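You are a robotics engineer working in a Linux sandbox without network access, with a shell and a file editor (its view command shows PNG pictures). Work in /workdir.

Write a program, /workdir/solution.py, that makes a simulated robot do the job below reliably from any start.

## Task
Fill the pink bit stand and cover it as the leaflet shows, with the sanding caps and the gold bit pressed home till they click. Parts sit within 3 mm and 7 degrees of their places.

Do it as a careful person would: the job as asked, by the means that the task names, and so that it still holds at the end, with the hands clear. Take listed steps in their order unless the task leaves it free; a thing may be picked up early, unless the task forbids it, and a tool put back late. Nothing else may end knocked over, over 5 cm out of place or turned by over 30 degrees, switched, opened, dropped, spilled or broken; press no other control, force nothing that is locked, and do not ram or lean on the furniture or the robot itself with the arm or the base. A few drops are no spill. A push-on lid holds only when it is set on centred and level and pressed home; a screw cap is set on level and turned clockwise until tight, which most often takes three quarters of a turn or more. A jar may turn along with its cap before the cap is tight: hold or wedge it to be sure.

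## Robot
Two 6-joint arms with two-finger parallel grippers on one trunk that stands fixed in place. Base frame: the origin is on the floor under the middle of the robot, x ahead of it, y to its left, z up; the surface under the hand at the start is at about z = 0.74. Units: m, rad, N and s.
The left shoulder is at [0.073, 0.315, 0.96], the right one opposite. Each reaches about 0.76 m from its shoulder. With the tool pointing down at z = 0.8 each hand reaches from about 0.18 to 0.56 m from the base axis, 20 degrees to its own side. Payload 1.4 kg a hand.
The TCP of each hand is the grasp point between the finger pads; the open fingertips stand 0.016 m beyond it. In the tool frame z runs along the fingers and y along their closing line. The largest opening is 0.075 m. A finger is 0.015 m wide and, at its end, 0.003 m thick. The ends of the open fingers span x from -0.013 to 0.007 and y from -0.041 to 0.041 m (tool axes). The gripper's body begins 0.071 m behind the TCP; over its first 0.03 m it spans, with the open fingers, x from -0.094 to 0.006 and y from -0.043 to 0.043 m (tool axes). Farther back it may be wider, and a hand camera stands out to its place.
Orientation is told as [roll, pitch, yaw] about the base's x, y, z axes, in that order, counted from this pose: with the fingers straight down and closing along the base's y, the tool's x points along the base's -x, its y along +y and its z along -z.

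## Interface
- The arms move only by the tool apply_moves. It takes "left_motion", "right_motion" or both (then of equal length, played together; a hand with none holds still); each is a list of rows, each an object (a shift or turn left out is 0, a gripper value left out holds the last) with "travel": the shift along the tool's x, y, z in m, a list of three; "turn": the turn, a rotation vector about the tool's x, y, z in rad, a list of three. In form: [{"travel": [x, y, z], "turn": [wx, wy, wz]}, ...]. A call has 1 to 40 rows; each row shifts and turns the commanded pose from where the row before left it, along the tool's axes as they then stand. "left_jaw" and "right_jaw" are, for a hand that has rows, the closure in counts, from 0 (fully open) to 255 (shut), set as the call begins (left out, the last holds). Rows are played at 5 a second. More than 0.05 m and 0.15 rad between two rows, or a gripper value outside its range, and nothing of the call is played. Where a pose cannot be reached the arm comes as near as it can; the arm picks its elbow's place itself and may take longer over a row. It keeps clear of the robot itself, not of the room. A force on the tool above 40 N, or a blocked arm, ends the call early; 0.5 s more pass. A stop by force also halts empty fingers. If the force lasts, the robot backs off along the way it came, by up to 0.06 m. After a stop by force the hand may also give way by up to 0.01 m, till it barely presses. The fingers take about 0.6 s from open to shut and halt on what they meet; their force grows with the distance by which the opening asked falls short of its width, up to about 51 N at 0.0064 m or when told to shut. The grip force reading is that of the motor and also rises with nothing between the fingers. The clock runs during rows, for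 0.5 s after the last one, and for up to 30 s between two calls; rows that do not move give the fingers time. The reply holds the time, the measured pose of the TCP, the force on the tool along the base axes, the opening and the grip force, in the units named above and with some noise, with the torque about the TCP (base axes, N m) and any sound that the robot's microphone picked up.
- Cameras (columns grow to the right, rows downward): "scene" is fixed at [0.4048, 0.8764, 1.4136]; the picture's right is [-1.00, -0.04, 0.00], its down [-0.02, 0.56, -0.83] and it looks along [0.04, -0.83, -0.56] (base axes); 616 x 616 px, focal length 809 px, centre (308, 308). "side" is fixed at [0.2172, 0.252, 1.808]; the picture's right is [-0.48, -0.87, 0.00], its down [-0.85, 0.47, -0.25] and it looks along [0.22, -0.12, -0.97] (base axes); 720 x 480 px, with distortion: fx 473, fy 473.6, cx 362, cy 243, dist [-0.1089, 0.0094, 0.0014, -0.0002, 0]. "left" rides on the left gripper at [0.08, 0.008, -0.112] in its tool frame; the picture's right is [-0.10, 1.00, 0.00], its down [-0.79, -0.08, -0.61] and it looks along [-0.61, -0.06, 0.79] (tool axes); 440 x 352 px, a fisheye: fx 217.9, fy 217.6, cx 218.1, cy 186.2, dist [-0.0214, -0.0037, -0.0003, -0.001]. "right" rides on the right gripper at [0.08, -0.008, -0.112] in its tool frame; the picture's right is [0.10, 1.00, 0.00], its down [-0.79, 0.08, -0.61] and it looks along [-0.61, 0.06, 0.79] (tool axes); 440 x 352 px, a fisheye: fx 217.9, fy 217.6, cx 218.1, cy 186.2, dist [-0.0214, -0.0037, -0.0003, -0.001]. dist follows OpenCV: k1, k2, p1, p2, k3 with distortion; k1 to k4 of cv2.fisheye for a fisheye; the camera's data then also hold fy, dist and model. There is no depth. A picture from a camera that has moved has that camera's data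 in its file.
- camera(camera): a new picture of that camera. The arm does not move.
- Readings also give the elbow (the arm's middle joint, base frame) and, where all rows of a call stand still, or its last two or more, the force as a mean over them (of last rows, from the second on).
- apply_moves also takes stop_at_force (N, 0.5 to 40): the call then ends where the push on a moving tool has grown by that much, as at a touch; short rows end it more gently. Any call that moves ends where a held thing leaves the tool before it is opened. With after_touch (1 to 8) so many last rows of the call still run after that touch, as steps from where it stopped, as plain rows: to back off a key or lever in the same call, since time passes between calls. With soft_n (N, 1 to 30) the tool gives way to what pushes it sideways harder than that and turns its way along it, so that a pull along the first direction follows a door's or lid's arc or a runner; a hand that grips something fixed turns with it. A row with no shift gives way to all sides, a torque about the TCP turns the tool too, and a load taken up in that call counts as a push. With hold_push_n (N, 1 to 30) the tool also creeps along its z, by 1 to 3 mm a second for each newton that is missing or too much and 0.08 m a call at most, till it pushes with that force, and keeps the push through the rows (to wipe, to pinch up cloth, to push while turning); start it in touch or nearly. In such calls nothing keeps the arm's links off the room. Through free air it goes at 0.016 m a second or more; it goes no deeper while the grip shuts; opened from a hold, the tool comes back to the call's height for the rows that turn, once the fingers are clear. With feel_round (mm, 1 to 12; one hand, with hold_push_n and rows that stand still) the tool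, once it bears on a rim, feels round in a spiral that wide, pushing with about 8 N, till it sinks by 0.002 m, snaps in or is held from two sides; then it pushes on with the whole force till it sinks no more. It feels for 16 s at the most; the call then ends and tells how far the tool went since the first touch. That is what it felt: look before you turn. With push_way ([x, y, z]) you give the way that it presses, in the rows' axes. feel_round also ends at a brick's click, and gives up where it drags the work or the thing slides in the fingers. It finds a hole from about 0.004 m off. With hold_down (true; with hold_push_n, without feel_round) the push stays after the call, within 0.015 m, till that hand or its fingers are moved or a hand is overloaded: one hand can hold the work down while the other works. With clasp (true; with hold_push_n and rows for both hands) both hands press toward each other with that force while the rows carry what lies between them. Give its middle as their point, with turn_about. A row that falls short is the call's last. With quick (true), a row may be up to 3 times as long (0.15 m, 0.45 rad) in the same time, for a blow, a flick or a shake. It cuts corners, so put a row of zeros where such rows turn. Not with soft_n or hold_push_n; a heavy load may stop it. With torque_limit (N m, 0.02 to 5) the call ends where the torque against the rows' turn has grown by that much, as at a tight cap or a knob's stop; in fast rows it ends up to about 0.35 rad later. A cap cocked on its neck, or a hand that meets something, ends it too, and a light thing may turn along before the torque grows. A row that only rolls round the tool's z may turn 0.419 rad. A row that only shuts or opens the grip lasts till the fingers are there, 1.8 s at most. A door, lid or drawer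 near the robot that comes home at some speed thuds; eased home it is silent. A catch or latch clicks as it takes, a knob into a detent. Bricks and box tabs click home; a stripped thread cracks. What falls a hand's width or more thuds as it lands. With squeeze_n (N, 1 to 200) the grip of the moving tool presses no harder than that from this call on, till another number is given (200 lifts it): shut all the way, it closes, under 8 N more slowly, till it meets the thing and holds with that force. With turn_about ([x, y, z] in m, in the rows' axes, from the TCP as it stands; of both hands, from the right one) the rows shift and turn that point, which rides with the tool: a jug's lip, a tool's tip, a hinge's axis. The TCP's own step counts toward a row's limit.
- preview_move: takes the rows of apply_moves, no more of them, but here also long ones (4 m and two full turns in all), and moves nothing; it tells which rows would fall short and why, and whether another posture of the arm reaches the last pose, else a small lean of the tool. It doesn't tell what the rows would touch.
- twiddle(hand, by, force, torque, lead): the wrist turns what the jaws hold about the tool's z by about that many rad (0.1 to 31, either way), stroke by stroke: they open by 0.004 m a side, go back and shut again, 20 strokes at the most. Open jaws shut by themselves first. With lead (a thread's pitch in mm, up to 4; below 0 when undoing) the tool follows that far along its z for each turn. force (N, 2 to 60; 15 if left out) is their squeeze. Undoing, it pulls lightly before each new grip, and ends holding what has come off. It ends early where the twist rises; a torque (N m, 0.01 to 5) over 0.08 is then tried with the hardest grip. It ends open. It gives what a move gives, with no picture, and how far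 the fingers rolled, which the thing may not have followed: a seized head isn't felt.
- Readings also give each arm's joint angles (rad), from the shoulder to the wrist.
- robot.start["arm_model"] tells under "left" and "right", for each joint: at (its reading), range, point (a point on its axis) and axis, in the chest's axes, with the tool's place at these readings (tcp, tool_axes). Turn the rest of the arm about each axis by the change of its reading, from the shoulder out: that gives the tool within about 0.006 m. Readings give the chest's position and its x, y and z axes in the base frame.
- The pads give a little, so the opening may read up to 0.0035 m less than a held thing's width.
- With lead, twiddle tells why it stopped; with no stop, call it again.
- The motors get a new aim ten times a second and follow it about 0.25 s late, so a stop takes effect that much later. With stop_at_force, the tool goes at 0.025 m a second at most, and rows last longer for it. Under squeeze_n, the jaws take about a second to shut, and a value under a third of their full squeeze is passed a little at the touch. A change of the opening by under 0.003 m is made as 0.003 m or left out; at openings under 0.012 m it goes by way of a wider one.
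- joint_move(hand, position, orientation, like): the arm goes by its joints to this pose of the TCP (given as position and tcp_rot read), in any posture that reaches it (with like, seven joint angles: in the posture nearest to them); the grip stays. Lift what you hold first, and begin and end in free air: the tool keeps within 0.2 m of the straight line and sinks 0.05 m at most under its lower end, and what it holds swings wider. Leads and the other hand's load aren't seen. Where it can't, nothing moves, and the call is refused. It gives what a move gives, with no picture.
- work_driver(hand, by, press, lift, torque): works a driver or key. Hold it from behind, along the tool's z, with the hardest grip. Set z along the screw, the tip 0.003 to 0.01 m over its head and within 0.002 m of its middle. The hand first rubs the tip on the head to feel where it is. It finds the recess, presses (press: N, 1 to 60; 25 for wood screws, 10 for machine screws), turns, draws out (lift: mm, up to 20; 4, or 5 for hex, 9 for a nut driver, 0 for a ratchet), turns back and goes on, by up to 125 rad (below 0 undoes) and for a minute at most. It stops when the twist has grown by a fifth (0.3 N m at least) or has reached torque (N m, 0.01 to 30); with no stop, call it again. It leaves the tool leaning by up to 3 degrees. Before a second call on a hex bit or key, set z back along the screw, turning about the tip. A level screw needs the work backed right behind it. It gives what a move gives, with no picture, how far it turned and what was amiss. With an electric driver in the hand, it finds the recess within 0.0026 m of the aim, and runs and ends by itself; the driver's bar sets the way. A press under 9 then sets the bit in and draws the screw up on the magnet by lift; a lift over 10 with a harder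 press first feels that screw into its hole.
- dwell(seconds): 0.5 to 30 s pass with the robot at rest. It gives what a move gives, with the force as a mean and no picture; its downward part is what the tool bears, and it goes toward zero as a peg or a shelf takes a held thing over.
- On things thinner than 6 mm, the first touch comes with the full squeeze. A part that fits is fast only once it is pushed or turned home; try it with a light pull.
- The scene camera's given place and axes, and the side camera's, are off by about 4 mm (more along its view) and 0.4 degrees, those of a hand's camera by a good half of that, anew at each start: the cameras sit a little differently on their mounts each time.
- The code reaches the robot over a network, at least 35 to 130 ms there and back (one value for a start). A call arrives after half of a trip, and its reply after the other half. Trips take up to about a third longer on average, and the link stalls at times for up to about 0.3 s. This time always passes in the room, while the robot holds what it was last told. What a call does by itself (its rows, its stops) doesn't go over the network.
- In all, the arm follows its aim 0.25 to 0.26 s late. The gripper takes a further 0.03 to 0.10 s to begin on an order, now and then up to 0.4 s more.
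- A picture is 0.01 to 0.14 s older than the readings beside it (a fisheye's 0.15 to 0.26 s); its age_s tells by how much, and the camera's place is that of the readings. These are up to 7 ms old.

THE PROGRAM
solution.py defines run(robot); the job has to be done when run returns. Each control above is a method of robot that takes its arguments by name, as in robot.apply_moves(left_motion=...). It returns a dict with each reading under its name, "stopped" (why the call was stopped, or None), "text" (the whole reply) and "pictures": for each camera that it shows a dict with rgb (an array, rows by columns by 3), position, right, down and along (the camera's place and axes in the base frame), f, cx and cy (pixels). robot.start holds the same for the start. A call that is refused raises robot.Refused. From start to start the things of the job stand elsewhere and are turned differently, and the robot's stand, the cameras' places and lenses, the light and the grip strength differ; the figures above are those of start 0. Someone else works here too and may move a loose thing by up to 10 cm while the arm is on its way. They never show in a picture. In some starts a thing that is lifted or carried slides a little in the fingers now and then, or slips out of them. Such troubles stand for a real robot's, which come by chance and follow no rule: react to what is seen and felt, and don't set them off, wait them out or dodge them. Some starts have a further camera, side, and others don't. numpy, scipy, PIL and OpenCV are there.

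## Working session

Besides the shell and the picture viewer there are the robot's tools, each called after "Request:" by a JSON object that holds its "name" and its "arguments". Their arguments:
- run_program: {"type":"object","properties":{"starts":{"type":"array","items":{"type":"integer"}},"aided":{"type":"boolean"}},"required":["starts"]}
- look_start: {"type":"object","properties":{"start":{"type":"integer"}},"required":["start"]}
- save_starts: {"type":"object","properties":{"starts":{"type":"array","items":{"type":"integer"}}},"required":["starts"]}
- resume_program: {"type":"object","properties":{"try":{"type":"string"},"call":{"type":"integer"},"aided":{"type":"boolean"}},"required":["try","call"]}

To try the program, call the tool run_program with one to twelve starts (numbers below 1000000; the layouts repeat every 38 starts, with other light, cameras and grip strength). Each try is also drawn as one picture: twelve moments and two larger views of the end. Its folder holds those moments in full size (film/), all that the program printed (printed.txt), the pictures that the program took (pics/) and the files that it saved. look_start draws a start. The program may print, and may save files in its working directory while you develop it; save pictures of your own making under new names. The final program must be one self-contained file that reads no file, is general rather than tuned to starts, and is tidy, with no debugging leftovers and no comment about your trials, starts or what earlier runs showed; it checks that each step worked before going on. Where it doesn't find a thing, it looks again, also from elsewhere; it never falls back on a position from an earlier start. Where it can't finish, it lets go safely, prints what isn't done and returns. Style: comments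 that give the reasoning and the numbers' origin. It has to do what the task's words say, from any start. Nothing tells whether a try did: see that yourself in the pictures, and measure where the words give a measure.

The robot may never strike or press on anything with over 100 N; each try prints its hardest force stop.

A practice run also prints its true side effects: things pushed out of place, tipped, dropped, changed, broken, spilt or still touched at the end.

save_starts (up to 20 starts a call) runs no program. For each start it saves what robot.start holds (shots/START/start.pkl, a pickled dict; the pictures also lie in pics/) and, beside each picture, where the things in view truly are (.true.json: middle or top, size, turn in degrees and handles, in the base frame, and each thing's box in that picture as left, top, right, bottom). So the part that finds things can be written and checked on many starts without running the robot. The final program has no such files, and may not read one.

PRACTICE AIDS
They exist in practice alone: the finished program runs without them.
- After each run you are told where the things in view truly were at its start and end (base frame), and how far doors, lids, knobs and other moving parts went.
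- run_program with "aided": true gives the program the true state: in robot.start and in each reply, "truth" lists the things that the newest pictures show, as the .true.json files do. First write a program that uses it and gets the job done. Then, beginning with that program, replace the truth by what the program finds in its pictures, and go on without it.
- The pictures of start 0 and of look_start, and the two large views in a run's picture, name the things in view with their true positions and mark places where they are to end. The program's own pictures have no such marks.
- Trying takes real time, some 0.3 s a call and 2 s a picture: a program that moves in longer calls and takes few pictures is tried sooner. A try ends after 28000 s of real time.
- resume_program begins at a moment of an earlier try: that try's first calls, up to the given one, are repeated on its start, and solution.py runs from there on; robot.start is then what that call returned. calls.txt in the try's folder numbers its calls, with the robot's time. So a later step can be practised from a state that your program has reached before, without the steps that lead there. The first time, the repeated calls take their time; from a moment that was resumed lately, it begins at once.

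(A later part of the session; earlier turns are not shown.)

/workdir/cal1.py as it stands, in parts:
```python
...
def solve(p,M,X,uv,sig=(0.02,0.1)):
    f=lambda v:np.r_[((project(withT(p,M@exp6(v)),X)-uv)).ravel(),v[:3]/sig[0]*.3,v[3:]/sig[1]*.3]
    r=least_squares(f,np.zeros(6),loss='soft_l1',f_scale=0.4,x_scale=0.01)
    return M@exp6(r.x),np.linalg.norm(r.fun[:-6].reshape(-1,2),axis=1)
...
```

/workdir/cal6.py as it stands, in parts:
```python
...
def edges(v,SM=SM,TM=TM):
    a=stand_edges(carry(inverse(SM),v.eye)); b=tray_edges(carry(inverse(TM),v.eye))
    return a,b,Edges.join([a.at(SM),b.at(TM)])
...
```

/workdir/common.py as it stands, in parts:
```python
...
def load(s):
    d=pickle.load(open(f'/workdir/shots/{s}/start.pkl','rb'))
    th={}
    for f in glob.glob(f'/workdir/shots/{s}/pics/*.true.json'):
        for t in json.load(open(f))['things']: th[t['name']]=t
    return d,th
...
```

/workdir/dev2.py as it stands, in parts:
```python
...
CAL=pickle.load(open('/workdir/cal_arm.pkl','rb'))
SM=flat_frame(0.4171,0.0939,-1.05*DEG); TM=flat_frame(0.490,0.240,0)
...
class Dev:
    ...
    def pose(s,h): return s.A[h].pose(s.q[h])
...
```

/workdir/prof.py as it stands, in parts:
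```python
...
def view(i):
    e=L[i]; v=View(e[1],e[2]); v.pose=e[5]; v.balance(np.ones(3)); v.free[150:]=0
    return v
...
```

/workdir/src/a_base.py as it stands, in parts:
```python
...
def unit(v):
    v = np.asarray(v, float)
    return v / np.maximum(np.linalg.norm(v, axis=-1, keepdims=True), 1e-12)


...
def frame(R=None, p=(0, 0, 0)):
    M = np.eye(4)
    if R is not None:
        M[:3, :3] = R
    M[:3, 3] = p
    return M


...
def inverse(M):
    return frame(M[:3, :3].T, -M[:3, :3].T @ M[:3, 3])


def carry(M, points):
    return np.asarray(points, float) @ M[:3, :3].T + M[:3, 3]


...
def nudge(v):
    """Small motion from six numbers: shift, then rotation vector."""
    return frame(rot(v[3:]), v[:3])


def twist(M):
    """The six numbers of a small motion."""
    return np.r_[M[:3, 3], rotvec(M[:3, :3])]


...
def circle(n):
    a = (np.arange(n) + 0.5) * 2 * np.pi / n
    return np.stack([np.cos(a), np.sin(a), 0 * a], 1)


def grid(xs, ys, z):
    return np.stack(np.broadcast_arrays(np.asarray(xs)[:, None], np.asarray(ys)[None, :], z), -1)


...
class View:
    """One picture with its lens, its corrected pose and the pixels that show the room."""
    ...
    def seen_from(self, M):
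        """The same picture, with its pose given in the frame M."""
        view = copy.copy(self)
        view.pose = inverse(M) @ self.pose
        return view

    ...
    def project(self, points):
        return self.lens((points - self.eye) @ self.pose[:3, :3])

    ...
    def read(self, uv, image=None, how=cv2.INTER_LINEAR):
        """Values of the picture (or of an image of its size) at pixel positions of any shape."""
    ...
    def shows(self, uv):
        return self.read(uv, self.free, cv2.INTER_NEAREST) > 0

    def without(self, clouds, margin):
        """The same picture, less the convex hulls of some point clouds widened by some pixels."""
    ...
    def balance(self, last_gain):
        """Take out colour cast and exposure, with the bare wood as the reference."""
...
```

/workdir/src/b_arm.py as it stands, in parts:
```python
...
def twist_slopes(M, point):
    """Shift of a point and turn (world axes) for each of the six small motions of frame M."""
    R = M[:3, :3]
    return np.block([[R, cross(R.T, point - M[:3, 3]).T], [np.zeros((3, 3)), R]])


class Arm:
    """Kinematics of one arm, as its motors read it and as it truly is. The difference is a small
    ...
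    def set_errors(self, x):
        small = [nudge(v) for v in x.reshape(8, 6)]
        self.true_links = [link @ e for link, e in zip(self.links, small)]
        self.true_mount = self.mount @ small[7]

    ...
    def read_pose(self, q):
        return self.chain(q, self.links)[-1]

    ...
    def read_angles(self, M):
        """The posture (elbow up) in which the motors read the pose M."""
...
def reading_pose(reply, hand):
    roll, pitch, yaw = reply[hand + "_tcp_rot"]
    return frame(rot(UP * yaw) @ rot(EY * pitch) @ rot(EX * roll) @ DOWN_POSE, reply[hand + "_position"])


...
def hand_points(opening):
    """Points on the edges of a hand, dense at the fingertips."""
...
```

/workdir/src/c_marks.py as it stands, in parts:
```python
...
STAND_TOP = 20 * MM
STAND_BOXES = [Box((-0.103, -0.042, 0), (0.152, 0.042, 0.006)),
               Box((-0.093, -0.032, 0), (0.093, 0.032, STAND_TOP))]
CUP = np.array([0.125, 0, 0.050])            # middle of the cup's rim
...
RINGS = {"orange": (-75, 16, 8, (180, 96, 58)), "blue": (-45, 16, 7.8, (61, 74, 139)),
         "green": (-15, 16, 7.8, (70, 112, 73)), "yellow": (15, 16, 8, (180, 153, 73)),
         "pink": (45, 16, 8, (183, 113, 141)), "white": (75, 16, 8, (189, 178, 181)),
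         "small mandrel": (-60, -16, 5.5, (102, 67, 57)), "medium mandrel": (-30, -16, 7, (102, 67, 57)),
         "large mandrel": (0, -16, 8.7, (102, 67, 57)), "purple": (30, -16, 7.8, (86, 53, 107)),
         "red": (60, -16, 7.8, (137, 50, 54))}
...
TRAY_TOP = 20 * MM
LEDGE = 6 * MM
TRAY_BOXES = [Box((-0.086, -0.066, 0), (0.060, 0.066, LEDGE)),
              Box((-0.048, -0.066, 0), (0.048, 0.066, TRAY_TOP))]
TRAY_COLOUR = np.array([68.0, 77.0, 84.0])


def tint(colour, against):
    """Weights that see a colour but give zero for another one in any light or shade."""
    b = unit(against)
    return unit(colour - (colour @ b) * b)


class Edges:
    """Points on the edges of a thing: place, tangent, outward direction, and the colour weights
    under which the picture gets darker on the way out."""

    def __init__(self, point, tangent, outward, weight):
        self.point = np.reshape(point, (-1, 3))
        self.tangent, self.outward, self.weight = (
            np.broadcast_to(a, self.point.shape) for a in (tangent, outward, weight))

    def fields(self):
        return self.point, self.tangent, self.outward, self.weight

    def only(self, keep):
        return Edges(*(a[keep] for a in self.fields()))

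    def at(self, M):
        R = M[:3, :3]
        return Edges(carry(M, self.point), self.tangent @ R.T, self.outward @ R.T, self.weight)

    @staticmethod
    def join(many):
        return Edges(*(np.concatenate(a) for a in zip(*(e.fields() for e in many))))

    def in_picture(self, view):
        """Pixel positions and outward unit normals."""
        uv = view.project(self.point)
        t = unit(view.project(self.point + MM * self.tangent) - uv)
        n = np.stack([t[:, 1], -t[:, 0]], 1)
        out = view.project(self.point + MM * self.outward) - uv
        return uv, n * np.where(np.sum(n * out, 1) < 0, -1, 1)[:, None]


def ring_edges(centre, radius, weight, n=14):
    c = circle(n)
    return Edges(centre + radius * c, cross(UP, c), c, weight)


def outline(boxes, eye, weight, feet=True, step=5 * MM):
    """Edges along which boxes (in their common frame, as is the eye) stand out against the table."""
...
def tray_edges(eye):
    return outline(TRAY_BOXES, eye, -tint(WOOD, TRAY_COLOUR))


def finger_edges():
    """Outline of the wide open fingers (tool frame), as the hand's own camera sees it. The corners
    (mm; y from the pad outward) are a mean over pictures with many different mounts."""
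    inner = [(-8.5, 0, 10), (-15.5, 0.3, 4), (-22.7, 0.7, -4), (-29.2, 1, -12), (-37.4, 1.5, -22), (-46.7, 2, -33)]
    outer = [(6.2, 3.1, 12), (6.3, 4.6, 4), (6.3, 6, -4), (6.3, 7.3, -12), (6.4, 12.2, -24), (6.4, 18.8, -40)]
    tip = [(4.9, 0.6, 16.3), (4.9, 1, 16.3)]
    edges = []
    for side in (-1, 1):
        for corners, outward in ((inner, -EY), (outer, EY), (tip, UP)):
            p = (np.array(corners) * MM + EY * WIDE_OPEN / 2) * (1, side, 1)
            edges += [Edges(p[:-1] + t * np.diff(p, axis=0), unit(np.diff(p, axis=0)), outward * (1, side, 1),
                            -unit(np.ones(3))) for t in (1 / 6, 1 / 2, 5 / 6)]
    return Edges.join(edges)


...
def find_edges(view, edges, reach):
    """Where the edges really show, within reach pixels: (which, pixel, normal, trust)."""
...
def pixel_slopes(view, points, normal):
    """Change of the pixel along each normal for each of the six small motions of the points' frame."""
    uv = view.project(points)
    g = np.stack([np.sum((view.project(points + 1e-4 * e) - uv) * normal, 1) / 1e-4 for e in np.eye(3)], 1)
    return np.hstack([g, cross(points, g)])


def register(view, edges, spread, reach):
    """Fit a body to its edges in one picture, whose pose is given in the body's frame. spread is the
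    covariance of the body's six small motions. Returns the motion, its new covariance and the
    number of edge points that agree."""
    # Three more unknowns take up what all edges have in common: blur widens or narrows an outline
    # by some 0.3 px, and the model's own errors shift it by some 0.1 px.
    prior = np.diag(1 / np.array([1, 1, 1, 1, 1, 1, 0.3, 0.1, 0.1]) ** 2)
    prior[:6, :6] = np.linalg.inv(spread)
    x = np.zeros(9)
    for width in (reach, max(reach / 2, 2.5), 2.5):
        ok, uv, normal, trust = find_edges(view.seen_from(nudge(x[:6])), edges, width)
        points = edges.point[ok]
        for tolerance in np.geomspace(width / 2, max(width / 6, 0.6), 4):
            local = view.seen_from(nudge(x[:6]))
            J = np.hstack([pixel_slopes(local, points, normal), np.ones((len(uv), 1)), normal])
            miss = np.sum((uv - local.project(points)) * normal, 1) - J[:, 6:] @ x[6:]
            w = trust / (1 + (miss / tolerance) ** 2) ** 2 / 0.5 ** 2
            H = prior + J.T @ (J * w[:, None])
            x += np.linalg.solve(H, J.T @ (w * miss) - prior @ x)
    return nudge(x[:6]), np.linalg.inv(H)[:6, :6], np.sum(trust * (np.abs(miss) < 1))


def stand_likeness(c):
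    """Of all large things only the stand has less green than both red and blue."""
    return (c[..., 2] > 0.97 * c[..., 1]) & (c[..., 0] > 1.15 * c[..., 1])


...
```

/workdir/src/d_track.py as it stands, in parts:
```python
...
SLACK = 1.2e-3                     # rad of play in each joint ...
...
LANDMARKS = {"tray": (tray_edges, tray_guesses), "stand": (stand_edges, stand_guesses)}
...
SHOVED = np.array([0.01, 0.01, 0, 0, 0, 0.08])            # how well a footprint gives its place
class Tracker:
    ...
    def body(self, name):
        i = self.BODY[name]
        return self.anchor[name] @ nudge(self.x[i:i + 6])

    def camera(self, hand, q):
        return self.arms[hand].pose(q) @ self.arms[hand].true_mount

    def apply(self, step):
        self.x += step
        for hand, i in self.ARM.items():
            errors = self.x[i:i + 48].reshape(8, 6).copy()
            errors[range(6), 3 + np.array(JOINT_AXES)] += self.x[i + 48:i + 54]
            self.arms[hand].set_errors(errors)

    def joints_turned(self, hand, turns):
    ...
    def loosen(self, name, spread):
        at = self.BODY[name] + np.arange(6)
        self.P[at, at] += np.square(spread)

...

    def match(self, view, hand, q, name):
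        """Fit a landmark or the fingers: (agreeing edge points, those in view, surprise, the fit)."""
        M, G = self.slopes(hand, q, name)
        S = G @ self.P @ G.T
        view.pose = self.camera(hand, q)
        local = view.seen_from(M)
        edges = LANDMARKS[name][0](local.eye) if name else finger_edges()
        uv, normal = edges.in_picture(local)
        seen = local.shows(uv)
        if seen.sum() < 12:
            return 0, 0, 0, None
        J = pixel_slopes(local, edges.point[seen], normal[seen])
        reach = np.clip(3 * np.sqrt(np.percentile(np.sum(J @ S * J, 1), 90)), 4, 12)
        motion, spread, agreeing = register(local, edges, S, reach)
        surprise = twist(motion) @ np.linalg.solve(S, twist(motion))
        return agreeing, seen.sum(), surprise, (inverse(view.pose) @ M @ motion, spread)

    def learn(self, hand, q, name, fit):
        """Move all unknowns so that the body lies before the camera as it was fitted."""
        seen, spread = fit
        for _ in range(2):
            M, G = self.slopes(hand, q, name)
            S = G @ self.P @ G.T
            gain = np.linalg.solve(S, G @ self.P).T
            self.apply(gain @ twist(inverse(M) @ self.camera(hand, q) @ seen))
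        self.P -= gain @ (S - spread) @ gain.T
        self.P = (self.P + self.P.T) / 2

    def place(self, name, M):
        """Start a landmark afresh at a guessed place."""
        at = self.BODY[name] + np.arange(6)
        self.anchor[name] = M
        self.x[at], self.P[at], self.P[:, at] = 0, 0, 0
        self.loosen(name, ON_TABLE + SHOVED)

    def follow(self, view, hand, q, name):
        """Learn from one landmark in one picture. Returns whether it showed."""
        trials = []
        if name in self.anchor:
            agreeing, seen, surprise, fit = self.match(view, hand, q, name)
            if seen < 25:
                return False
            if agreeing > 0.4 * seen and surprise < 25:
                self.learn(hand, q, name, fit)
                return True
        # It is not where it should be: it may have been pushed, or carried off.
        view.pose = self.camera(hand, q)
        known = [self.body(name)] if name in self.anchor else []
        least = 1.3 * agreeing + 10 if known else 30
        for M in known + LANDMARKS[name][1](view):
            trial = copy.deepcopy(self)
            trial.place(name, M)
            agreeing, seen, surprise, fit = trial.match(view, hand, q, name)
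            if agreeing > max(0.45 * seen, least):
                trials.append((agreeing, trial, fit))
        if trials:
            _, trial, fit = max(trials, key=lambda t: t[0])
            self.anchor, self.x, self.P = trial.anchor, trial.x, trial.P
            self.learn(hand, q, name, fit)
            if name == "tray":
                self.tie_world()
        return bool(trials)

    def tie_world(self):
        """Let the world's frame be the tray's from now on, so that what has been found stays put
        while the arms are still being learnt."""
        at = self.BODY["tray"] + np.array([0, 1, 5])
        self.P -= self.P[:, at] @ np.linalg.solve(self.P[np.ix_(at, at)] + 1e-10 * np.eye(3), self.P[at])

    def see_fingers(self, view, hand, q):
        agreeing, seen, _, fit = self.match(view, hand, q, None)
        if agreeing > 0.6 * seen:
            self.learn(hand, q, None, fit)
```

```bash
cd /workdir; python - <<'E'
from dev2 import *
L=pickle.load(open('runs/013_start0/log.pkl','rb'))
A={h:Arm(h) for h in HANDS}; M0={}
for e in L:
    if e[0]=='cam' and e[1] in HANDS:
        h=e[1]; M=inverse(reading_pose(e[3],h))@View(h,e[2]).told; M0.setdefault(h,M); print(h,twist(inverse(M0[h])@M)*1e3,e[2].get('age_s'))
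print({k:v for k,v in e[2].items() if k!='rgb'})
for f in ('010','011','012','013'):
  for e in pickle.load(open(f'runs/{f}_start0/log.pkl','rb'))[::4]:
    if e[0]=='move':
        h=e[1]; q=A[h].read_angles(reading_pose(e[3],h)); print(h[0],(q-e[2])*1e3//1,(A[h].read_pose(q)[:3,3]-A[h].read_pose(e[2])[:3,3])*1e3//1)
print(e[3]['text'])
E
```

```text
left [0. 0. 0. 0. 0. 0.] 0.24
left [-0.59 -0.12 -0.11  1.01  1.1   0.86] 0.223
left [ 0.04 -0.45  0.27  0.34 -0.49  0.21] 0.236
left [-0.08  0.33 -0.26  1.4   0.57  0.21] 0.224
left [-0.19  0.09  0.02  0.83  1.1  -0.08] 0.234
left [-0.17 -0.11 -0.29  1.36 -0.86 -0.91] 0.232
left [ 0.05  0.17 -0.14  0.81 -1.17 -0.41] 0.242
left [ 0.07 -0.14 -0.03  0.31  1.16 -0.14] 0.226
left [ 0.71  0.38 -0.34  1.23  0.21 -1.43] 0.244
left [ 0.75  0.27 -0.81  0.96  0.82 -1.96] 0.245
left [ 0.43  0.1  -0.38  1.01  0.18 -1.36] 0.219
right [0. 0. 0. 0. 0. 0.] 0.209
right [-0.01  0.49  0.09  0.89  0.35  1.62] 0.219
right [ 0.21  0.57  0.05  1.09 -1.6   1.24] 0.217
right [ 0.17 -0.16  0.02 -0.12 -0.63 -0.93] 0.232
right [ 0.23  0.16  0.25  0.08 -0.31 -0.17] 0.232
right [ 0.83 -0.18  0.01  0.3  -0.3  -1.49] 0.211
right [ 0.43  1.12  0.98  1.09 -1.09 -2.26] 0.224
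right [-0.18 -0.2   0.14  0.36 -0.09  0.38] 0.225
right [ 0.24  0.25 -0.27 -0.8   0.01  0.4 ] 0.216
right [ 0.43  0.14 -0.19 -1.06 -0.98  0.97] 0.225
{'position': array([ 0.42, -0.02,  0.84]), 'right': array([-0.65,  0.76, -0.05]), 'down': array([0.05, 0.1 , 0.99]), 'along': array([ 0.76,  0.64, -0.11]), 'f': 217.9, 'cx': 218.1, 'cy': 186.2, 'fy': 217.6, 'dist': array([-0.02, -0.  , -0.  , -0.  ]), 'model': 'fisheye', 'age_s': 0.225}
r [-1.  3. -1.  1.  0.  4.] [-1.  0. -2.]
l [  76. -185.  313. -104.   19.  787.] [20. 54.  2.]
l [  13.   92. -209.  129.   24. 1239.] [20. 49.  3.]
l [ 277.  421. -713.  836. -369.  599.] [ 42.  72. -20.]
r [ 4.  1.  1. -3.  2.  7.] [ 0.  1. -1.]
l [   92.   821. -1367.   745.   186.   595.] [166.  95.  33.]
l [   91.   820. -1366.   744.   187.   596.] [166.  95.  33.]
r [-2. -1.  2. -3.  2. -1.] [-1. -1. -1.]
l [ 0. -3.  3. -3. -3.  1.] [-1.  0.  0.]
r [  0.  14.   1. -25.  -2.   8.] [ 1.  1. -1.]
r [  2.   5.  -1. -17.  -7.   4.] [1. 1. 1.]
r [-2. -3. -4.  4.  2. -5.] [0. 0. 1.]
r [ 2. -5.  6. -6.  2.  4.] [-1.  1. -1.]
l [ 0. -4.  3. -4. -1.  1.] [0. 0. 0.]
r [-4.  2. -4.  0. -2.  4.] [ 1. -1.  0.]
r [  2.  10.  -5. -13.  -5.   5.] [2. 1. 0.]
r [-6.  2. -1.  0.  5.  2.] [ 0. -1. -1.]
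r [ 3.  2. -3. -4. -1.  2.] [1. 1. 0.]
r [-2. -3.  4. -5.  1.  0.] [-1.  0. -1.]
l [-1. -3.  1. -1.  2. -4.] [-1.  0.  0.]
l [-1.  3.  1. -4.  2. -3.] [-1.  0. -2.]
l [-1.  1.  2. -8. -3.  3.] [-1. -1. -1.]
r [-18. -57. -11.  66.   4. -17.] [  2. -10.  28.]
r [-17. -57. -10.  66.   4. -17.] [  2. -10.  28.]
r [ 2.  7. -6.  2. -4.  2.] [ 0.  0. -1.]
r [-2. -6.  6. -3.  0. -3.] [-1. -1. -1.]
r [ 3. -6. -4. 10. -3.  5.] [-1.  1.  2.]
r [-2.  3. -2. -7.  1. -7.] [ 1. -1. -2.]
r [-3.  1. -9.  7.  5.  1.] [-1. -1.  1.]
r [-3. -1.  0. -9.  8. -8.] [1. 0. 1.]
r [ 0. -5. 10. -9. -5.  5.] [-1. -1.  0.]
time_s: 92.7
left_position: [0.3047, 0.3521, 0.9531]
left_tcp_rot: [-0.028, -0.381, 0.211]
left_contact_force: [1.0, -0.1, -0.8]
left_torque: [0.02, -0.02, -0.02]
left_opening: 0.075
left_grip_force: 0.1
left_joint angles: [-0.229, -0.265, 0.0, 2.164, 0.864, 1.536, -0.017]
left_elbow: [0.0121, 0.289, 1.2149]
right_position: [0.521, 0.0639, 0.8247]
right_tcp_rot: [0.033, -0.804, 0.611]
right_contact_force: [-3.2, -2.4, 1.0]
right_torque: [0.0, 0.03, -0.07]
right_opening: 0.075
right_grip_force: 0.1
right_joint angles: [0.667, 0.848, 0.0, 1.419, 0.068, 1.58, 0.04]
right_elbow: [0.231, -0.1651, 1.1341]
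right joints allow a turn about the tool's z of: [1.92, -2.094]
chest position: [-0.0002, 0.0, 0.9601]
chest axes: [[1.0, 0.0, 0.0], [0.0, 1.0, 0.0], [0.0, 0.0, 1.0]]
```

```bash
cd /workdir; grep -n "log.append" dev.py; cat > rep1.py <<'E'
from dev2 import *
from e_room import *
import time
from common import load
for run,use in [(r,u) for r in ('006_start0','006_start38','006_start76') for u in ('told','read')]:
    L=pickle.load(open(f'runs/{run}/log.pkl','rb'))
    T=Tracker(); gain={h:np.ones(3) for h in HANDS}; last={}; S=[]; t0=time.time()
    cams=[e for e in L if e[0]=='cam' and e[1] in HANDS]
    for h in HANDS: 
        Ms=np.mean([inverse(reading_pose(e[3],h))@View(h,e[2]).told for e in cams if e[1]==h],0); u,_,vt=np.linalg.svd(Ms[:3,:3]); T.arms[h].mount=frame(u@vt,Ms[:3,3])
    T.apply(0)
    for e in cams:
        h=e[1]; v=View(h,e[2]); A=T.arms[h]
        q=A.read_angles(v.told@inverse(A.mount) if use=='told' else reading_pose(e[3],h))
        T.joints_turned(h,q-last.get(h,q)); last[h]=q
        v.pose=T.camera(h,q); gain[h]=v.balance(gain[h]); T.see_fingers(v,h,q); v.pose=T.camera(h,q)
        P=carry(A.pose(q),hand_points(e[3][h+'_opening'])); y=hand_points(e[3][h+'_opening'])
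        v=v.without([P[:160][y[:160,1]>0],P[:160][y[:160,1]<0],P[160:187]],2)
        row=[]
        for n in ('tray','stand'):
            m=T.match(v,h,q,n)[:3] if n in T.anchor else (0,0,0)
            c0=T.camera(h,q); ok=T.follow(v,h,q,n); d=twist(inverse(c0)@T.camera(h,q))
            row.append(f'{n} {m[0]:4.0f}/{m[1]:3d} chi {m[2]:5.1f} {"ok" if ok else "--"}'); 
            if ok and m[1]: S.append(m[2])
        if run=='006_start0' and use=='told': print(h[0],*row)
    print(run,use,'mean chi',np.mean(S).round(2),np.median(S).round(2),len(S),len(cams),twist(T.body('stand'))*1e3,twist(T.body('tray'))*1e3,round(time.time()-t0,1))
E
python rep1.py
```

```text
22:        s.log.append(('move',h,C,s.q[h].copy(),r))
38:        r=s.robot.camera(camera=c); s.log.append(('cam',c,r['pictures'][c],s.r,r.get('truth'))); return r['pictures'][c]
l tray    0/  0 chi   0.0 ok stand    0/  0 chi   0.0 ok
l tray   71/111 chi   2.7 ok stand  112/128 chi  18.7 ok
l tray   85/119 chi  14.0 ok stand    0/178 chi   0.0 --
l tray   96/150 chi   6.2 ok stand  176/217 chi  11.2 ok
l tray  102/127 chi  12.5 ok stand  135/185 chi  33.9 --
l tray   75/101 chi  14.9 ok stand  184/196 chi  11.8 ok
l tray   17/101 chi   3.3 ok stand  151/186 chi  36.9 --
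l tray   39/ 46 chi   8.5 ok stand   13/199 chi   5.7 ok
l tray   46/ 75 chi   8.9 ok stand  179/194 chi  24.7 ok
l tray   78/106 chi  20.9 ok stand   85/117 chi  35.4 --
l tray   33/106 chi   2.0 ok stand    4/ 83 chi   0.2 ok
l tray   20/ 86 chi   1.1 ok stand   17/138 chi   5.3 ok
l tray   32/114 chi   3.0 ok stand    7/ 98 chi   2.3 ok
l tray    7/ 83 chi   0.5 ok stand    0/  0 chi   0.0 --
l tray   68/117 chi  52.2 ok stand  109/165 chi  17.0 ok
l tray   72/132 chi  14.0 ok stand   83/ 95 chi  14.7 ok
l tray   72/ 85 chi  17.6 ok stand  136/182 chi  17.9 ok
l tray  107/151 chi  18.6 ok stand   84/103 chi  10.8 ok
l tray   62/107 chi   5.9 ok stand  205/219 chi  23.0 ok
l tray   43/ 92 chi  11.9 ok stand  115/119 chi   4.0 ok
l tray   84/150 chi  15.9 ok stand   77/ 91 chi   3.5 ok
l tray   73/131 chi  34.8 -- stand  134/147 chi  57.3 --
l tray   63/ 85 chi  17.7 ok stand  131/169 chi  18.2 ok
l tray   57/107 chi   3.3 ok stand   53/141 chi  31.9 ok
l tray    0/  0 chi   0.0 -- stand    8/ 58 chi   1.2 ok
l tray  110/130 chi   2.3 ok stand  138/178 chi   7.2 ok
l tray    5/127 chi   0.6 ok stand    2/ 25 chi   0.0 ok
l tray   55/111 chi   4.4 ok stand  142/155 chi  33.1 --
l tray    8/139 chi   0.1 ok stand   33/ 90 chi  25.4 ok
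l tray   42/ 69 chi   2.1 ok stand  212/231 chi  11.8 ok
l tray   32/ 86 chi   9.5 ok stand   59/ 74 chi  14.9 ok
l tray   31/ 80 chi   1.3 -- stand  156/183 chi  13.1 ok
l tray   29/ 78 chi   1.3 -- stand  157/171 chi  24.1 ok
l tray   77/108 chi  39.0 -- stand   17/210 chi   3.9 ok
l tray   57/ 76 chi  22.5 ok stand   24/190 chi   5.4 ok
l tray   56/122 chi  14.2 ok stand   18/178 chi   0.2 ok
r tray   63/ 69 chi   1.8 ok stand   84/112 chi   3.1 ok
r tray  109/147 chi   6.4 ok stand  141/221 chi  22.3 ok
r tray   86/104 chi   4.6 ok stand  153/219 chi   5.6 ok
r tray  101/129 chi   4.6 ok stand  129/189 chi   7.5 ok
r tray   87/131 chi   3.7 ok stand  119/200 chi   2.1 ok
r tray   98/128 chi   1.2 ok stand  122/158 chi   4.4 ok
r tray   80/ 92 chi   4.0 ok stand  155/198 chi   3.9 ok
r tray  102/135 chi   0.4 ok stand  160/196 chi   3.8 ok
r tray  125/153 chi   3.6 ok stand  146/186 chi   1.7 ok
r tray   79/109 chi   1.7 ok stand   48/ 67 chi  10.9 ok
r tray   78/110 chi   4.1 ok stand  118/139 chi  11.8 ok
r tray  103/130 chi   4.4 ok stand   95/119 chi   4.9 ok
r tray  124/153 chi   0.8 ok stand  142/206 chi   3.1 ok
r tray   33/ 41 chi   5.8 ok stand   99/146 chi   8.3 ok
r tray   34/ 59 chi   2.1 ok stand   72/ 92 chi   8.7 ok
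r tray   99/131 chi   1.9 ok stand  133/194 chi   0.7 ok
r tray   85/104 chi   7.1 ok stand  174/221 chi   9.5 ok
r tray  104/120 chi   1.8 ok stand   94/121 chi   4.0 ok
r tray  120/153 chi   0.6 ok stand  117/155 chi   2.8 ok
r tray   60/ 74 chi   8.9 ok stand   51/ 85 chi   0.1 ok
r tray   87/105 chi   1.9 ok stand  161/219 chi   5.0 ok
r tray   99/113 chi   5.0 ok stand  131/198 chi   1.1 ok
r tray   11/116 chi  14.6 ok stand    1/220 chi   0.0 ok
r tray   51/132 chi  21.5 ok stand    9/191 chi   2.1 ok
l tray   62/ 86 chi  13.3 ok stand    9/108 chi   3.0 ok
r tray   53/ 80 chi   9.1 ok stand   11/ 98 chi   5.0 ok
l tray   59/ 87 chi   0.6 ok stand   10/104 chi   0.8 ok
r tray   39/ 77 chi   0.1 ok stand    6/ 99 chi   0.8 ok
l tray   60/ 87 chi   0.4 ok stand   10/107 chi   1.0 ok
r tray   41/ 58 chi   0.4 ok stand    8/ 86 chi   2.8 ok
l tray   60/ 87 chi   0.2 ok stand    9/104 chi   0.2 ok
r tray   89/105 chi   0.7 ok stand  108/188 chi  70.6 --
l tray   60/ 87 chi   0.2 ok stand   95/117 chi   0.3 ok
r tray   88/130 chi   1.6 ok stand  129/187 chi 104.6 --
006_start0 told mean chi 7.42 4.37 124 70 [416.93  95.7  739.93   0.02   1.64  15.64] [481.77 233.56 740.29  -0.55   3.13  43.88] 10.4
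006_start0 read mean chi 4.73 2.8 122 70 [420.64  77.93 739.89   0.39   0.39 -42.88] [494.55 220.08 739.98   1.2    1.16 -29.87] 15.0
006_start38 told mean chi 5.55 2.97 123 70 [418.51  97.31 739.86   0.57   1.59  11.77] [483.45 241.92 740.35   0.33   2.81  25.56] 14.4
006_start38 read mean chi 5.52 3.52 115 70 [420.18  96.83 739.94   0.12   0.89  13.96] [485.03 241.77 740.23  -1.23   1.36  27.52] 13.1
006_start76 told mean chi 6.38 2.49 117 70 [428.42  44.23 740.3    1.16  -2.49  11.61] [500.66 206.21 739.85   1.88  -1.65  23.83] 17.4
006_start76 read mean chi 7.32 3.58 126 70 [410.35 106.23 739.71   4.05   4.69  22.39] [474.58 251.91 740.46  -0.81   3.91  40.31] 11.1
```

```bash
cd /workdir; cat > geo1.py <<'E'
from dev2 import *
from e_room import *
def views():
    V=[]
    for st in ('0','38','76'):
        A={h:Arm(h) for h in HANDS}
        for h,a in A.items(): a.set_errors(CAL[h][st]); a.true_mount=CAL[h]['mount']@nudge(CAL[h][st][42:])
        for run in [f'006_start{st}']+(['013_start0'] if st=='0' else []):
          for e in pickle.load(open(f'runs/{run}/log.pkl','rb')):
            if e[0]=='cam' and e[1] in HANDS:
                h=e[1]; v=View(h,e[2]); q=A[h].read_angles(reading_pose(e[3],h)); v.pose=A[h].pose(q)@A[h].true_mount; v.balance(np.ones(3))
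                y=hand_points(e[3][h+'_opening']); P=carry(A[h].pose(q),y)
                v=v.without([P[:160][y[:160,1]>0],P[:160][y[:160,1]<0],P[160:187]],2); V.append(v)
    return V
def prior(l,a=1.5e-3,b=5e-3):
    G=twist_slopes(l.pose,np.zeros(3)); return G@np.diag([a]*3+[b]*3)**2@G.T
def draw(l,E,size=420):
    uv=l.project(E.point); ok=l.shows(uv); c=(uv[ok].min(0)+uv[ok].max(0))/2; s=size/(np.ptp(uv[ok],axis=0).max()+14)
    im=cv2.warpAffine(np.clip(255*(l.rgb[...,::-1]/255)**0.8,0,255).astype(np.uint8),np.array([[s,0,size/2-s*c[0]],[0,s,size/2-s*c[1]]]),(size,size),flags=cv2.INTER_CUBIC)
    k,f,n,t=find_edges(l,E,2.5); r=np.abs(np.sum((f-uv[k])*n,1)); col=np.zeros(len(uv),int); col[np.where(k)[0]]=np.where(r<0.7,1,2)
    for u,cc in zip(uv[ok],col[ok]): cv2.circle(im,tuple(((u-c)*s+size/2).round().astype(int)),1,[(255,0,0),(0,255,0),(0,0,255)][cc],-1)
    return im
if __name__=='__main__':
    V=views(); out=[]
    for name,M,idx in (('stand',SM,(3,8,18,21,29,32)),('tray',TM,(4,9,14,17,21,25))):
        for i in idx:
            l=V[i].seen_from(M); E=LANDMARKS[name][0](l.eye); m,C,n=register(l,E,prior(l),6); out.append(draw(l.seen_from(m),E))
    cv2.imwrite('view/a.png',np.vstack([np.hstack(out[i:i+4]) for i in (0,4,8)]))
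E
python geo1.py
```

```text
(no output)
```

View /workdir/view/a.png

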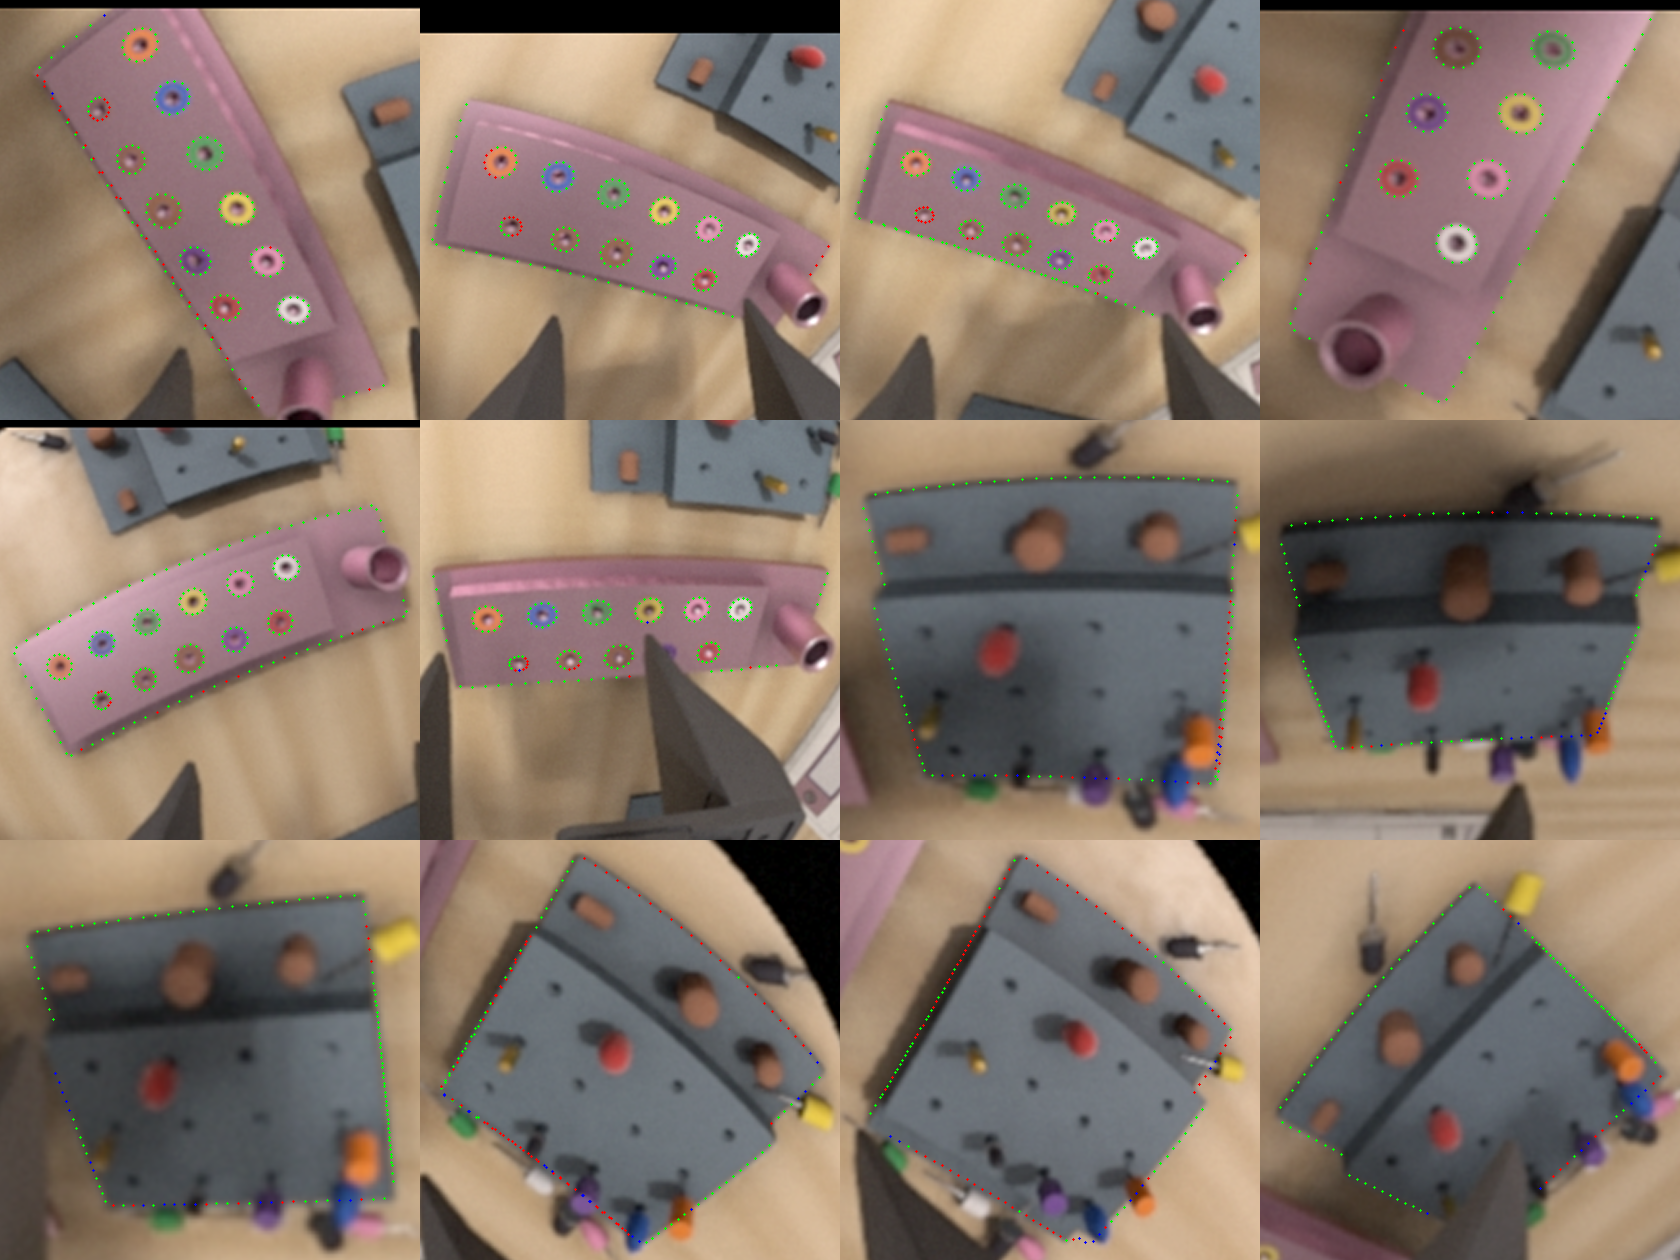

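```bash
cd /workdir; python - <<'E'
s=open('src/c_marks.py').read()
a=s.index('class Edges:'); b=s.index('    def in_picture')
s=s[:a]+'''class Edges:
    """Points on the edges of a thing: place, tangent, outward direction, the colour weights under
    which the picture gets darker on the way out, and the number of the edge that each is on."""

    def __init__(self, point, tangent, outward, weight, group=0):
        self.point = np.reshape(point, (-1, 3))
        self.tangent, self.outward, self.weight = (
            np.broadcast_to(a, self.point.shape) for a in (tangent, outward, weight))
        self.group = np.broadcast_to(group, len(self.point))

    def fields(self):
        return self.point, self.tangent, self.outward, self.weight, self.group

    def only(self, keep):
        return Edges(*(a[keep] for a in self.fields()))

    @staticmethod
    def join(many):
        *fields, _ = (np.concatenate(a) for a in zip(*(e.fields() for e in many)))
        first = np.cumsum([0] + [e.group.max(initial=0) + 1 for e in many])
        return Edges(*fields, np.concatenate([e.group + n for e, n in zip(many, first)]))

'''+s[b:]
s=s.replace('''    return outline(TRAY_BOXES, eye, -tint(WOOD, TRAY_COLOUR))''','''    holes = [ring_edges(hole, BORE, -LIGHT, 6) for hole in TRAY_HOLES]
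    return Edges.join(holes + [outline(TRAY_BOXES, eye, -tint(WOOD, TRAY_COLOUR))])''')
s=s.replace('''TRAY_COLOUR = np.array([68.0, 77.0, 84.0])
''','''TRAY_COLOUR = np.array([68.0, 77.0, 84.0])
TRAY_HOLES = grid(np.arange(-1, 2) * 0.032, np.arange(-1.5, 2) * 0.032, TRAY_TOP).reshape(-1, 3)
BORE, HOLE_DEPTH = 1.75 * MM, 14 * MM      # of the holes in both
LIGHT = unit(np.ones(3))                   # colour weights that see brightness
''')
s=s.replace('''            edges += [Edges(p[:-1] + t * np.diff(p, axis=0), unit(np.diff(p, axis=0)), outward * (1, side, 1),
                            -unit(np.ones(3))) for t in (1 / 6, 1 / 2, 5 / 6)]
    return Edges.join(edges)''','''            edges += [Edges(p[:-1] + t * np.diff(p, axis=0), unit(np.diff(p, axis=0)), outward * (1, side, 1), -LIGHT)
                      for t in (1 / 6, 1 / 2, 5 / 6)]
    return Edges(*Edges.join(edges).fields()[:4])        # one outline: all of it blurs alike''')
a=s.index('def register('); b=s.index('def stand_likeness')
s=s[:a]+'''def best_shift(view, edges, reach):
    """The shift in the picture, up to reach pixels, that puts most of the edges on real ones."""
    if "slopes" not in view.shared:
        soft = cv2.GaussianBlur(view.rgb, (0, 0), 1.3)
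        view.shared["slopes"] = np.concatenate([cv2.Sobel(soft, -1, 1, 0), cv2.Sobel(soft, -1, 0, 1)], 2) / 8
    pad = 2 * reach
    slopes = cv2.copyMakeBorder(view.shared["slopes"] * view.free[..., None], *[pad] * 4, cv2.BORDER_CONSTANT)
    uv, normal = edges.in_picture(view)
    weight = -(normal[:, :, None] * edges.weight[:, None, :]).reshape(-1, 6).astype(np.float32)
    votes = np.zeros((pad + 1, pad + 1), np.float32)
    for (u, v), w in zip(np.round(uv).astype(int) + reach, weight):
        patch = slopes[max(v, 0):v + pad + 1, max(u, 0):u + pad + 1]
        if patch.shape[:2] == votes.shape:
            votes += np.clip(patch @ w, -2, 4)
    return np.array(np.unravel_index(votes.argmax(), votes.shape)[::-1]) - reach


def register(view, edges, spread, first=np.zeros(6), reach=4):
    """Fit a body to its edges in one picture, whose pose is given in the body's frame. spread is the
    covariance of the body's six small motions, first a guess of them. Returns the motion, its new
    covariance and the number of edge points that agree."""
    # More unknowns take up what points have in common: blur and shadows move a whole edge by some
    # 0.5 px, and the errors of model and lens move the whole picture by some 0.15 px.
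    groups = edges.group.max() + 1
    prior = np.diag(1 / np.array([1] * 6 + [0.15] * 2 + [0.5] * groups) ** 2)
    prior[:6, :6] = np.linalg.inv(spread)
    x = np.r_[first, np.zeros(2 + groups)]
    for width in (reach, max(reach / 2, 2.5), 2.5):
        ok, uv, normal, trust = find_edges(view.seen_from(nudge(x[:6])), edges, width)
        points, member = edges.point[ok], np.eye(groups)[edges.group[ok]]
        for tolerance in np.geomspace(width / 2, max(width / 6, 0.8), 3):
            local = view.seen_from(nudge(x[:6]))
            J = np.hstack([pixel_slopes(local, points, normal), normal, member])
            miss = np.sum((uv - local.project(points)) * normal, 1)
            left = miss - J[:, 6:] @ x[6:]
            w = trust / (1 + (left / tolerance) ** 2) / (1 + (miss / (2 * tolerance)) ** 2) ** 2 / 0.6 ** 2
            H = prior + J.T @ (J * w[:, None])
            x += np.linalg.solve(H, J.T @ (w * left) - prior @ x)
    return nudge(x[:6]), np.linalg.inv(H)[:6, :6], np.sum(trust * (np.abs(miss) < 1.2))


'''+s[b:]
open('src/c_marks.py','w').write(s)
E
cat > geo2.py <<'E'
from geo1 import *
import c_marks as C
V=views()
def set_stand(p):
    C.STAND_BOXES[:]=[Box((p[0],-p[2],0),(p[1],p[2],p[3])),Box((-p[4],-p[5],0),(p[4],p[5],p[6]))]
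    for i,(n,(x,y,r,c)) in enumerate(list(C.RINGS.items())): C.RINGS[n]=(x,y,p[7+i]/MM,c)
def set_tray(p):
    C.TRAY_BOXES[:]=[Box((p[0],-p[2],0),(p[1],p[2],p[3])),Box((-p[4],-p[5],0),(p[4],p[5],p[6]))]; C.BORE=p[7]; C.TRAY_HOLES[:,2]=p[6]
for name,M,fn,p in (('stand',SM,set_stand,np.r_[-103,152,42,6,93,32,20,[v[2] for v in C.RINGS.values()]]*MM),('tray',TM,set_tray,np.r_[-86,60,66,6,48,66,20,1.75]*MM)):
    p0=p.copy(); k=len(p); edges=LANDMARKS[name][0]
    for it in range(4):
        H=np.eye(k)/.003**2; g=H@(p0-p); R=[]
        for v in V[::2]:
            fn(p); l=v.seen_from(M); E=edges(l.eye); seen=l.shows(l.project(E.point))
            if seen.sum()<50: continue
            S=prior(l); m,_,n=register(l,E,S,reach=5)
            if n<0.5*seen.sum(): continue
            l2=l.seen_from(m); ok,uv,nr,tr=find_edges(l2,E,3); J=pixel_slopes(l2,E.point[ok],nr); r=np.sum((uv-l2.project(E.point[ok]))*nr,1)
            D=[]
            for e in np.eye(k):
                fn(p+1e-8*e); E2=edges(l.eye); D.append((E2.point-E.point)[ok]/1e-8 if len(E2.point)==len(E.point) else 0*E.point[ok])
            A=np.einsum('nc,knc->nk',J[:,:3],np.array(D)); w=tr/(1+(r/1.0)**2)/0.36; G=np.eye(E.group.max()+1)[E.group[ok]]; m0=6+G.shape[1]
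            F=np.hstack([J,G,A]); HH=F.T@(F*w[:,None]); gg=F.T@(w*r); Si=np.linalg.inv(S); HH[:6,:6]+=Si; HH[range(6,m0),range(6,m0)]+=4; gg[:6]-=Si@twist(m)
            K=HH[m0:,:m0]@np.linalg.inv(HH[:m0,:m0]); H+=HH[m0:,m0:]-K@HH[:m0,m0:]; g+=gg[m0:]-K@gg[:m0]; R.append((np.median(np.abs(r)),n/seen.sum()))
        p=p+np.linalg.solve(H,g); print(name,p*1e3,np.mean(R,0),len(R))
    print(np.sqrt(np.diag(np.linalg.inv(H)))*1e3)
E
python geo2.py
```

```text
stand [-103.42  152.15   42.33    7.6    94.39   33.87   18.76    7.61    7.64    7.67    7.61    7.84    7.69    6.09    7.31    8.72    7.59    7.5 ] [0.26 0.8 ] 102
stand [-103.45  152.15   42.36    7.69   94.21   33.87   18.81    7.59    7.64    7.66    7.58    7.82    7.68    6.13    7.32    8.72    7.58    7.49] [0.18 0.82] 103
stand [-103.46  152.15   42.36    7.69   94.09   33.76   18.88    7.59    7.64    7.66    7.58    7.82    7.68    6.13    7.32    8.72    7.58    7.49] [0.18 0.82] 103
stand [-103.46  152.15   42.36    7.69   94.08   33.72   18.91    7.59    7.64    7.66    7.58    7.82    7.68    6.13    7.32    8.72    7.58    7.49] [0.18 0.82] 103
[0.14 0.22 0.11 0.19 0.37 0.3  0.28 0.08 0.08 0.07 0.07 0.08 0.08 0.09 0.08 0.07 0.07 0.07]
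tray [-85.58  64.34  66.54   6.1   49.62  66.31  21.24   2.47] [0.57 0.71] 93
tray [-85.66  66.06  66.85   5.3   49.74  66.42  21.21   2.66] [0.36 0.77] 101
tray [-85.73  66.44  66.92   5.03  49.46  66.44  21.16   2.71] [0.31 0.78] 101
tray [-85.75  66.53  66.94   4.95  49.29  66.44  21.15   2.73] [0.31 0.78] 101
[0.1  0.19 0.09 0.24 0.15 0.08 0.12 0.03]
```

```bash
cd /workdir; python - <<'E'
import re
s=open('src/c_marks.py').read()
s=s.replace('''STAND_BOXES = [Box((-0.103, -0.042, 0), (0.152, 0.042, 0.006)),
               Box((-0.093, -0.032, 0), (0.093, 0.032, STAND_TOP))]''','''STAND_BOXES = [Box((-0.1035, -0.0423, 0), (0.152, 0.0423, 0.0077)),
               Box((-0.094, -0.0335, 0), (0.094, 0.0335, 0.019))]       # under its chamfer''')
s=re.sub(r'\((-?\d+), (-?16), (8|7\.8), \(',r'(\1, \2, 7.6, (',s)
s=s.replace('(-60, -16, 5.5,','(-60, -16, 6.1,').replace('(-30, -16, 7,','(-30, -16, 7.3,')
s=s.replace('''TRAY_BOXES = [Box((-0.086, -0.066, 0), (0.060, 0.066, LEDGE)),
              Box((-0.048, -0.066, 0), (0.048, 0.066, TRAY_TOP))]''','''TRAY_BOXES = [Box((-0.0858, -0.0668, 0), (0.0662, 0.0668, 0.0055)),
              Box((-0.049, -0.0666, 0), (0.049, 0.0666, 0.0206))]''')
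s=s.replace("BORE, HOLE_DEPTH = 1.75 * MM, 14 * MM      # of the holes in both","HOLE_DEPTH = 14 * MM                       # in both").replace("ring_edges(hole, BORE,","ring_edges(hole, 2.7 * MM,")
open('src/c_marks.py','w').write(s)
s=open('src/d_track.py').read()
a=s.index('    def match('); b=s.index('    def learn(')
s=s[:a]+'''    def match(self, view, hand, q, name):
        """Fit a landmark or the fingers: (agreeing edge points, those in view, surprise, the fit)."""
        M, G = self.slopes(hand, q, name)
        S = G @ self.P @ G.T
        view.pose = self.camera(hand, q)
        local = view.seen_from(M)
        edges = LANDMARKS[name][0](local.eye) if name else finger_edges()
        uv, normal = edges.in_picture(local)
        seen = local.shows(uv)
        if seen.sum() < 25:
            return 0, 0, 0, None
        J = pixel_slopes(local, edges.point[seen], normal[seen])
        doubt = np.sqrt(np.percentile(np.sum(J @ S * J, 1), 90))          # in pixels
        first = np.zeros(6)
        if doubt > 1.5:
            shift = best_shift(local, edges, int(min(3.5 * doubt, 40)))
            first = np.linalg.solve(np.linalg.inv(S) + J.T @ J / 4, J.T @ normal[seen] @ shift / 4)
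        motion, spread, agreeing = register(local, edges, S, first, np.clip(2 * doubt, 4, 9))
        surprise = twist(motion) @ np.linalg.solve(S, twist(motion))
        seen = local.shows(local.project(carry(motion, edges.point)))
        return agreeing, seen.sum(), surprise, (inverse(view.pose) @ M @ motion, spread)

'''+s[b:]
a=s.index('    def follow('); b=s.index('    def tie_world')
s=s[:a]+'''    def explanations(self, view, hand, q, name):
        """Copies of the filter, in growing order of what they suppose has happened."""
        if name in self.anchor:
            yield [copy.deepcopy(self)]
            trial = copy.deepcopy(self)                  # the arm is off more than usual, or a nudge
            at = self.ARM[hand] + 48 + np.arange(6)
            trial.P[at, at] += (5 * SLACK) ** 2
            if name == "stand":
                trial.loosen(name, SHOVED / 4)
            yield [trial]
        view.pose = self.camera(hand, q)                 # not found yet, or carried off
        guesses = LANDMARKS[name][1](view)
        trials = [copy.deepcopy(self) for _ in guesses]
        for trial, M in zip(trials, guesses):
            trial.place(name, M)
        yield trials

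    def follow(self, view, hand, q, name):
        """Learn from one landmark in one picture. Returns whether it showed."""
        for trials in self.explanations(view, hand, q, name):
            fits = [(*trial.match(view, hand, q, name), trial) for trial in trials]
            if not fits:
                break
            agreeing, seen, surprise, fit, trial = max(fits, key=lambda f: f[0])
            if seen < 25:
                break
            afresh = not np.array_equal(trial.anchor[name], self.anchor.get(name))
            # 22 is the 0.1 % point of chi-square with six degrees of freedom.
            if agreeing > max(0.5 * seen, 60 if afresh else 0) and surprise < 22:
                self.anchor, self.x, self.P = trial.anchor, trial.x, trial.P
                self.learn(hand, q, name, fit)
                if afresh and name == "tray":
                    self.tie_world()
                return True
        return False

'''+s[b:]
open('src/d_track.py','w').write(s)
s=open('rep1.py').read()
s=s.replace("if run=='006_start0' and use=='told': print(h[0],*row)","if run=='006_start0' and use=='read' and ('--' in str(row) or len(S)<30): print(h[0],*row)")
open('rep1.py','w').write(s)
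E
python rep1.py
```

```text
006_start0 told mean chi 1.39 0.94 133 70 [416.86  88.63 740.13   1.37   0.98 -18.16] [487.39 235.32 739.87  -0.6   -1.17   1.82] 5.1
l tray    0/  0 chi   0.0 ok stand    0/  0 chi   0.0 ok
l tray  125/156 chi   1.6 ok stand  121/129 chi   3.5 ok
l tray  148/185 chi   1.0 ok stand  161/208 chi   2.2 ok
l tray  153/197 chi   0.2 ok stand  180/195 chi   1.3 ok
l tray  177/201 chi   3.5 ok stand  135/184 chi   1.4 ok
l tray  125/166 chi   0.9 ok stand  185/196 chi   0.9 ok
l tray  134/171 chi   2.9 ok stand  174/211 chi   0.7 ok
l tray   45/ 64 chi   1.4 ok stand  192/200 chi  16.0 ok
l tray   90/127 chi   3.2 ok stand  188/194 chi   2.4 ok
l tray  135/178 chi   1.4 ok stand   88/122 chi   1.8 ok
l tray  138/178 chi   2.9 ok stand   67/ 90 chi   2.5 ok
l tray  116/156 chi   1.9 ok stand  129/132 chi   1.3 ok
l tray  164/180 chi   2.5 ok stand   92/118 chi   3.9 ok
l tray   88/149 chi   0.9 ok stand    0/  0 chi   0.0 --
l tray  169/198 chi   0.8 ok stand  111/165 chi   0.3 ok
l tray  139/176 chi   2.4 ok stand   83/ 95 chi   0.4 ok
l tray    0/  0 chi   0.0 -- stand   66/ 68 chi   3.8 ok
l tray  145/199 chi   2.3 ok stand    0/  0 chi   0.0 --
r tray   88/132 chi   1.4 ok stand   47/100 chi   0.3 --
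r tray   50/112 chi   0.5 -- stand   76/106 chi   0.2 ok
006_start0 read mean chi 1.42 0.92 133 70 [417.21  92.12 740.13   1.38   0.95 -16.27] [487.48 238.95 739.87  -0.58  -1.22   3.66] 4.6
006_start38 told mean chi 1.38 0.91 134 70 [420.1   92.5  740.13   1.35   1.04 -19.42] [490.89 239.11 739.87  -0.5   -1.42   0.14] 4.7
006_start38 read mean chi 1.46 0.92 134 70 [419.73  89.07 740.13   1.2    1.02 -21.98] [490.88 235.51 739.88  -0.45  -1.32  -2.4 ] 4.5
006_start76 told mean chi 1.45 1.03 132 70 [420.27  88.49 740.14   1.14   0.86 -17.04] [490.22 235.21 739.87  -0.34  -1.14   4.12] 4.8
006_start76 read mean chi 1.43 0.91 132 70 [420.53  92.15 740.14   1.22   0.87 -16.04] [490.28 238.94 739.87  -0.45  -1.19   5.67] 4.6
```

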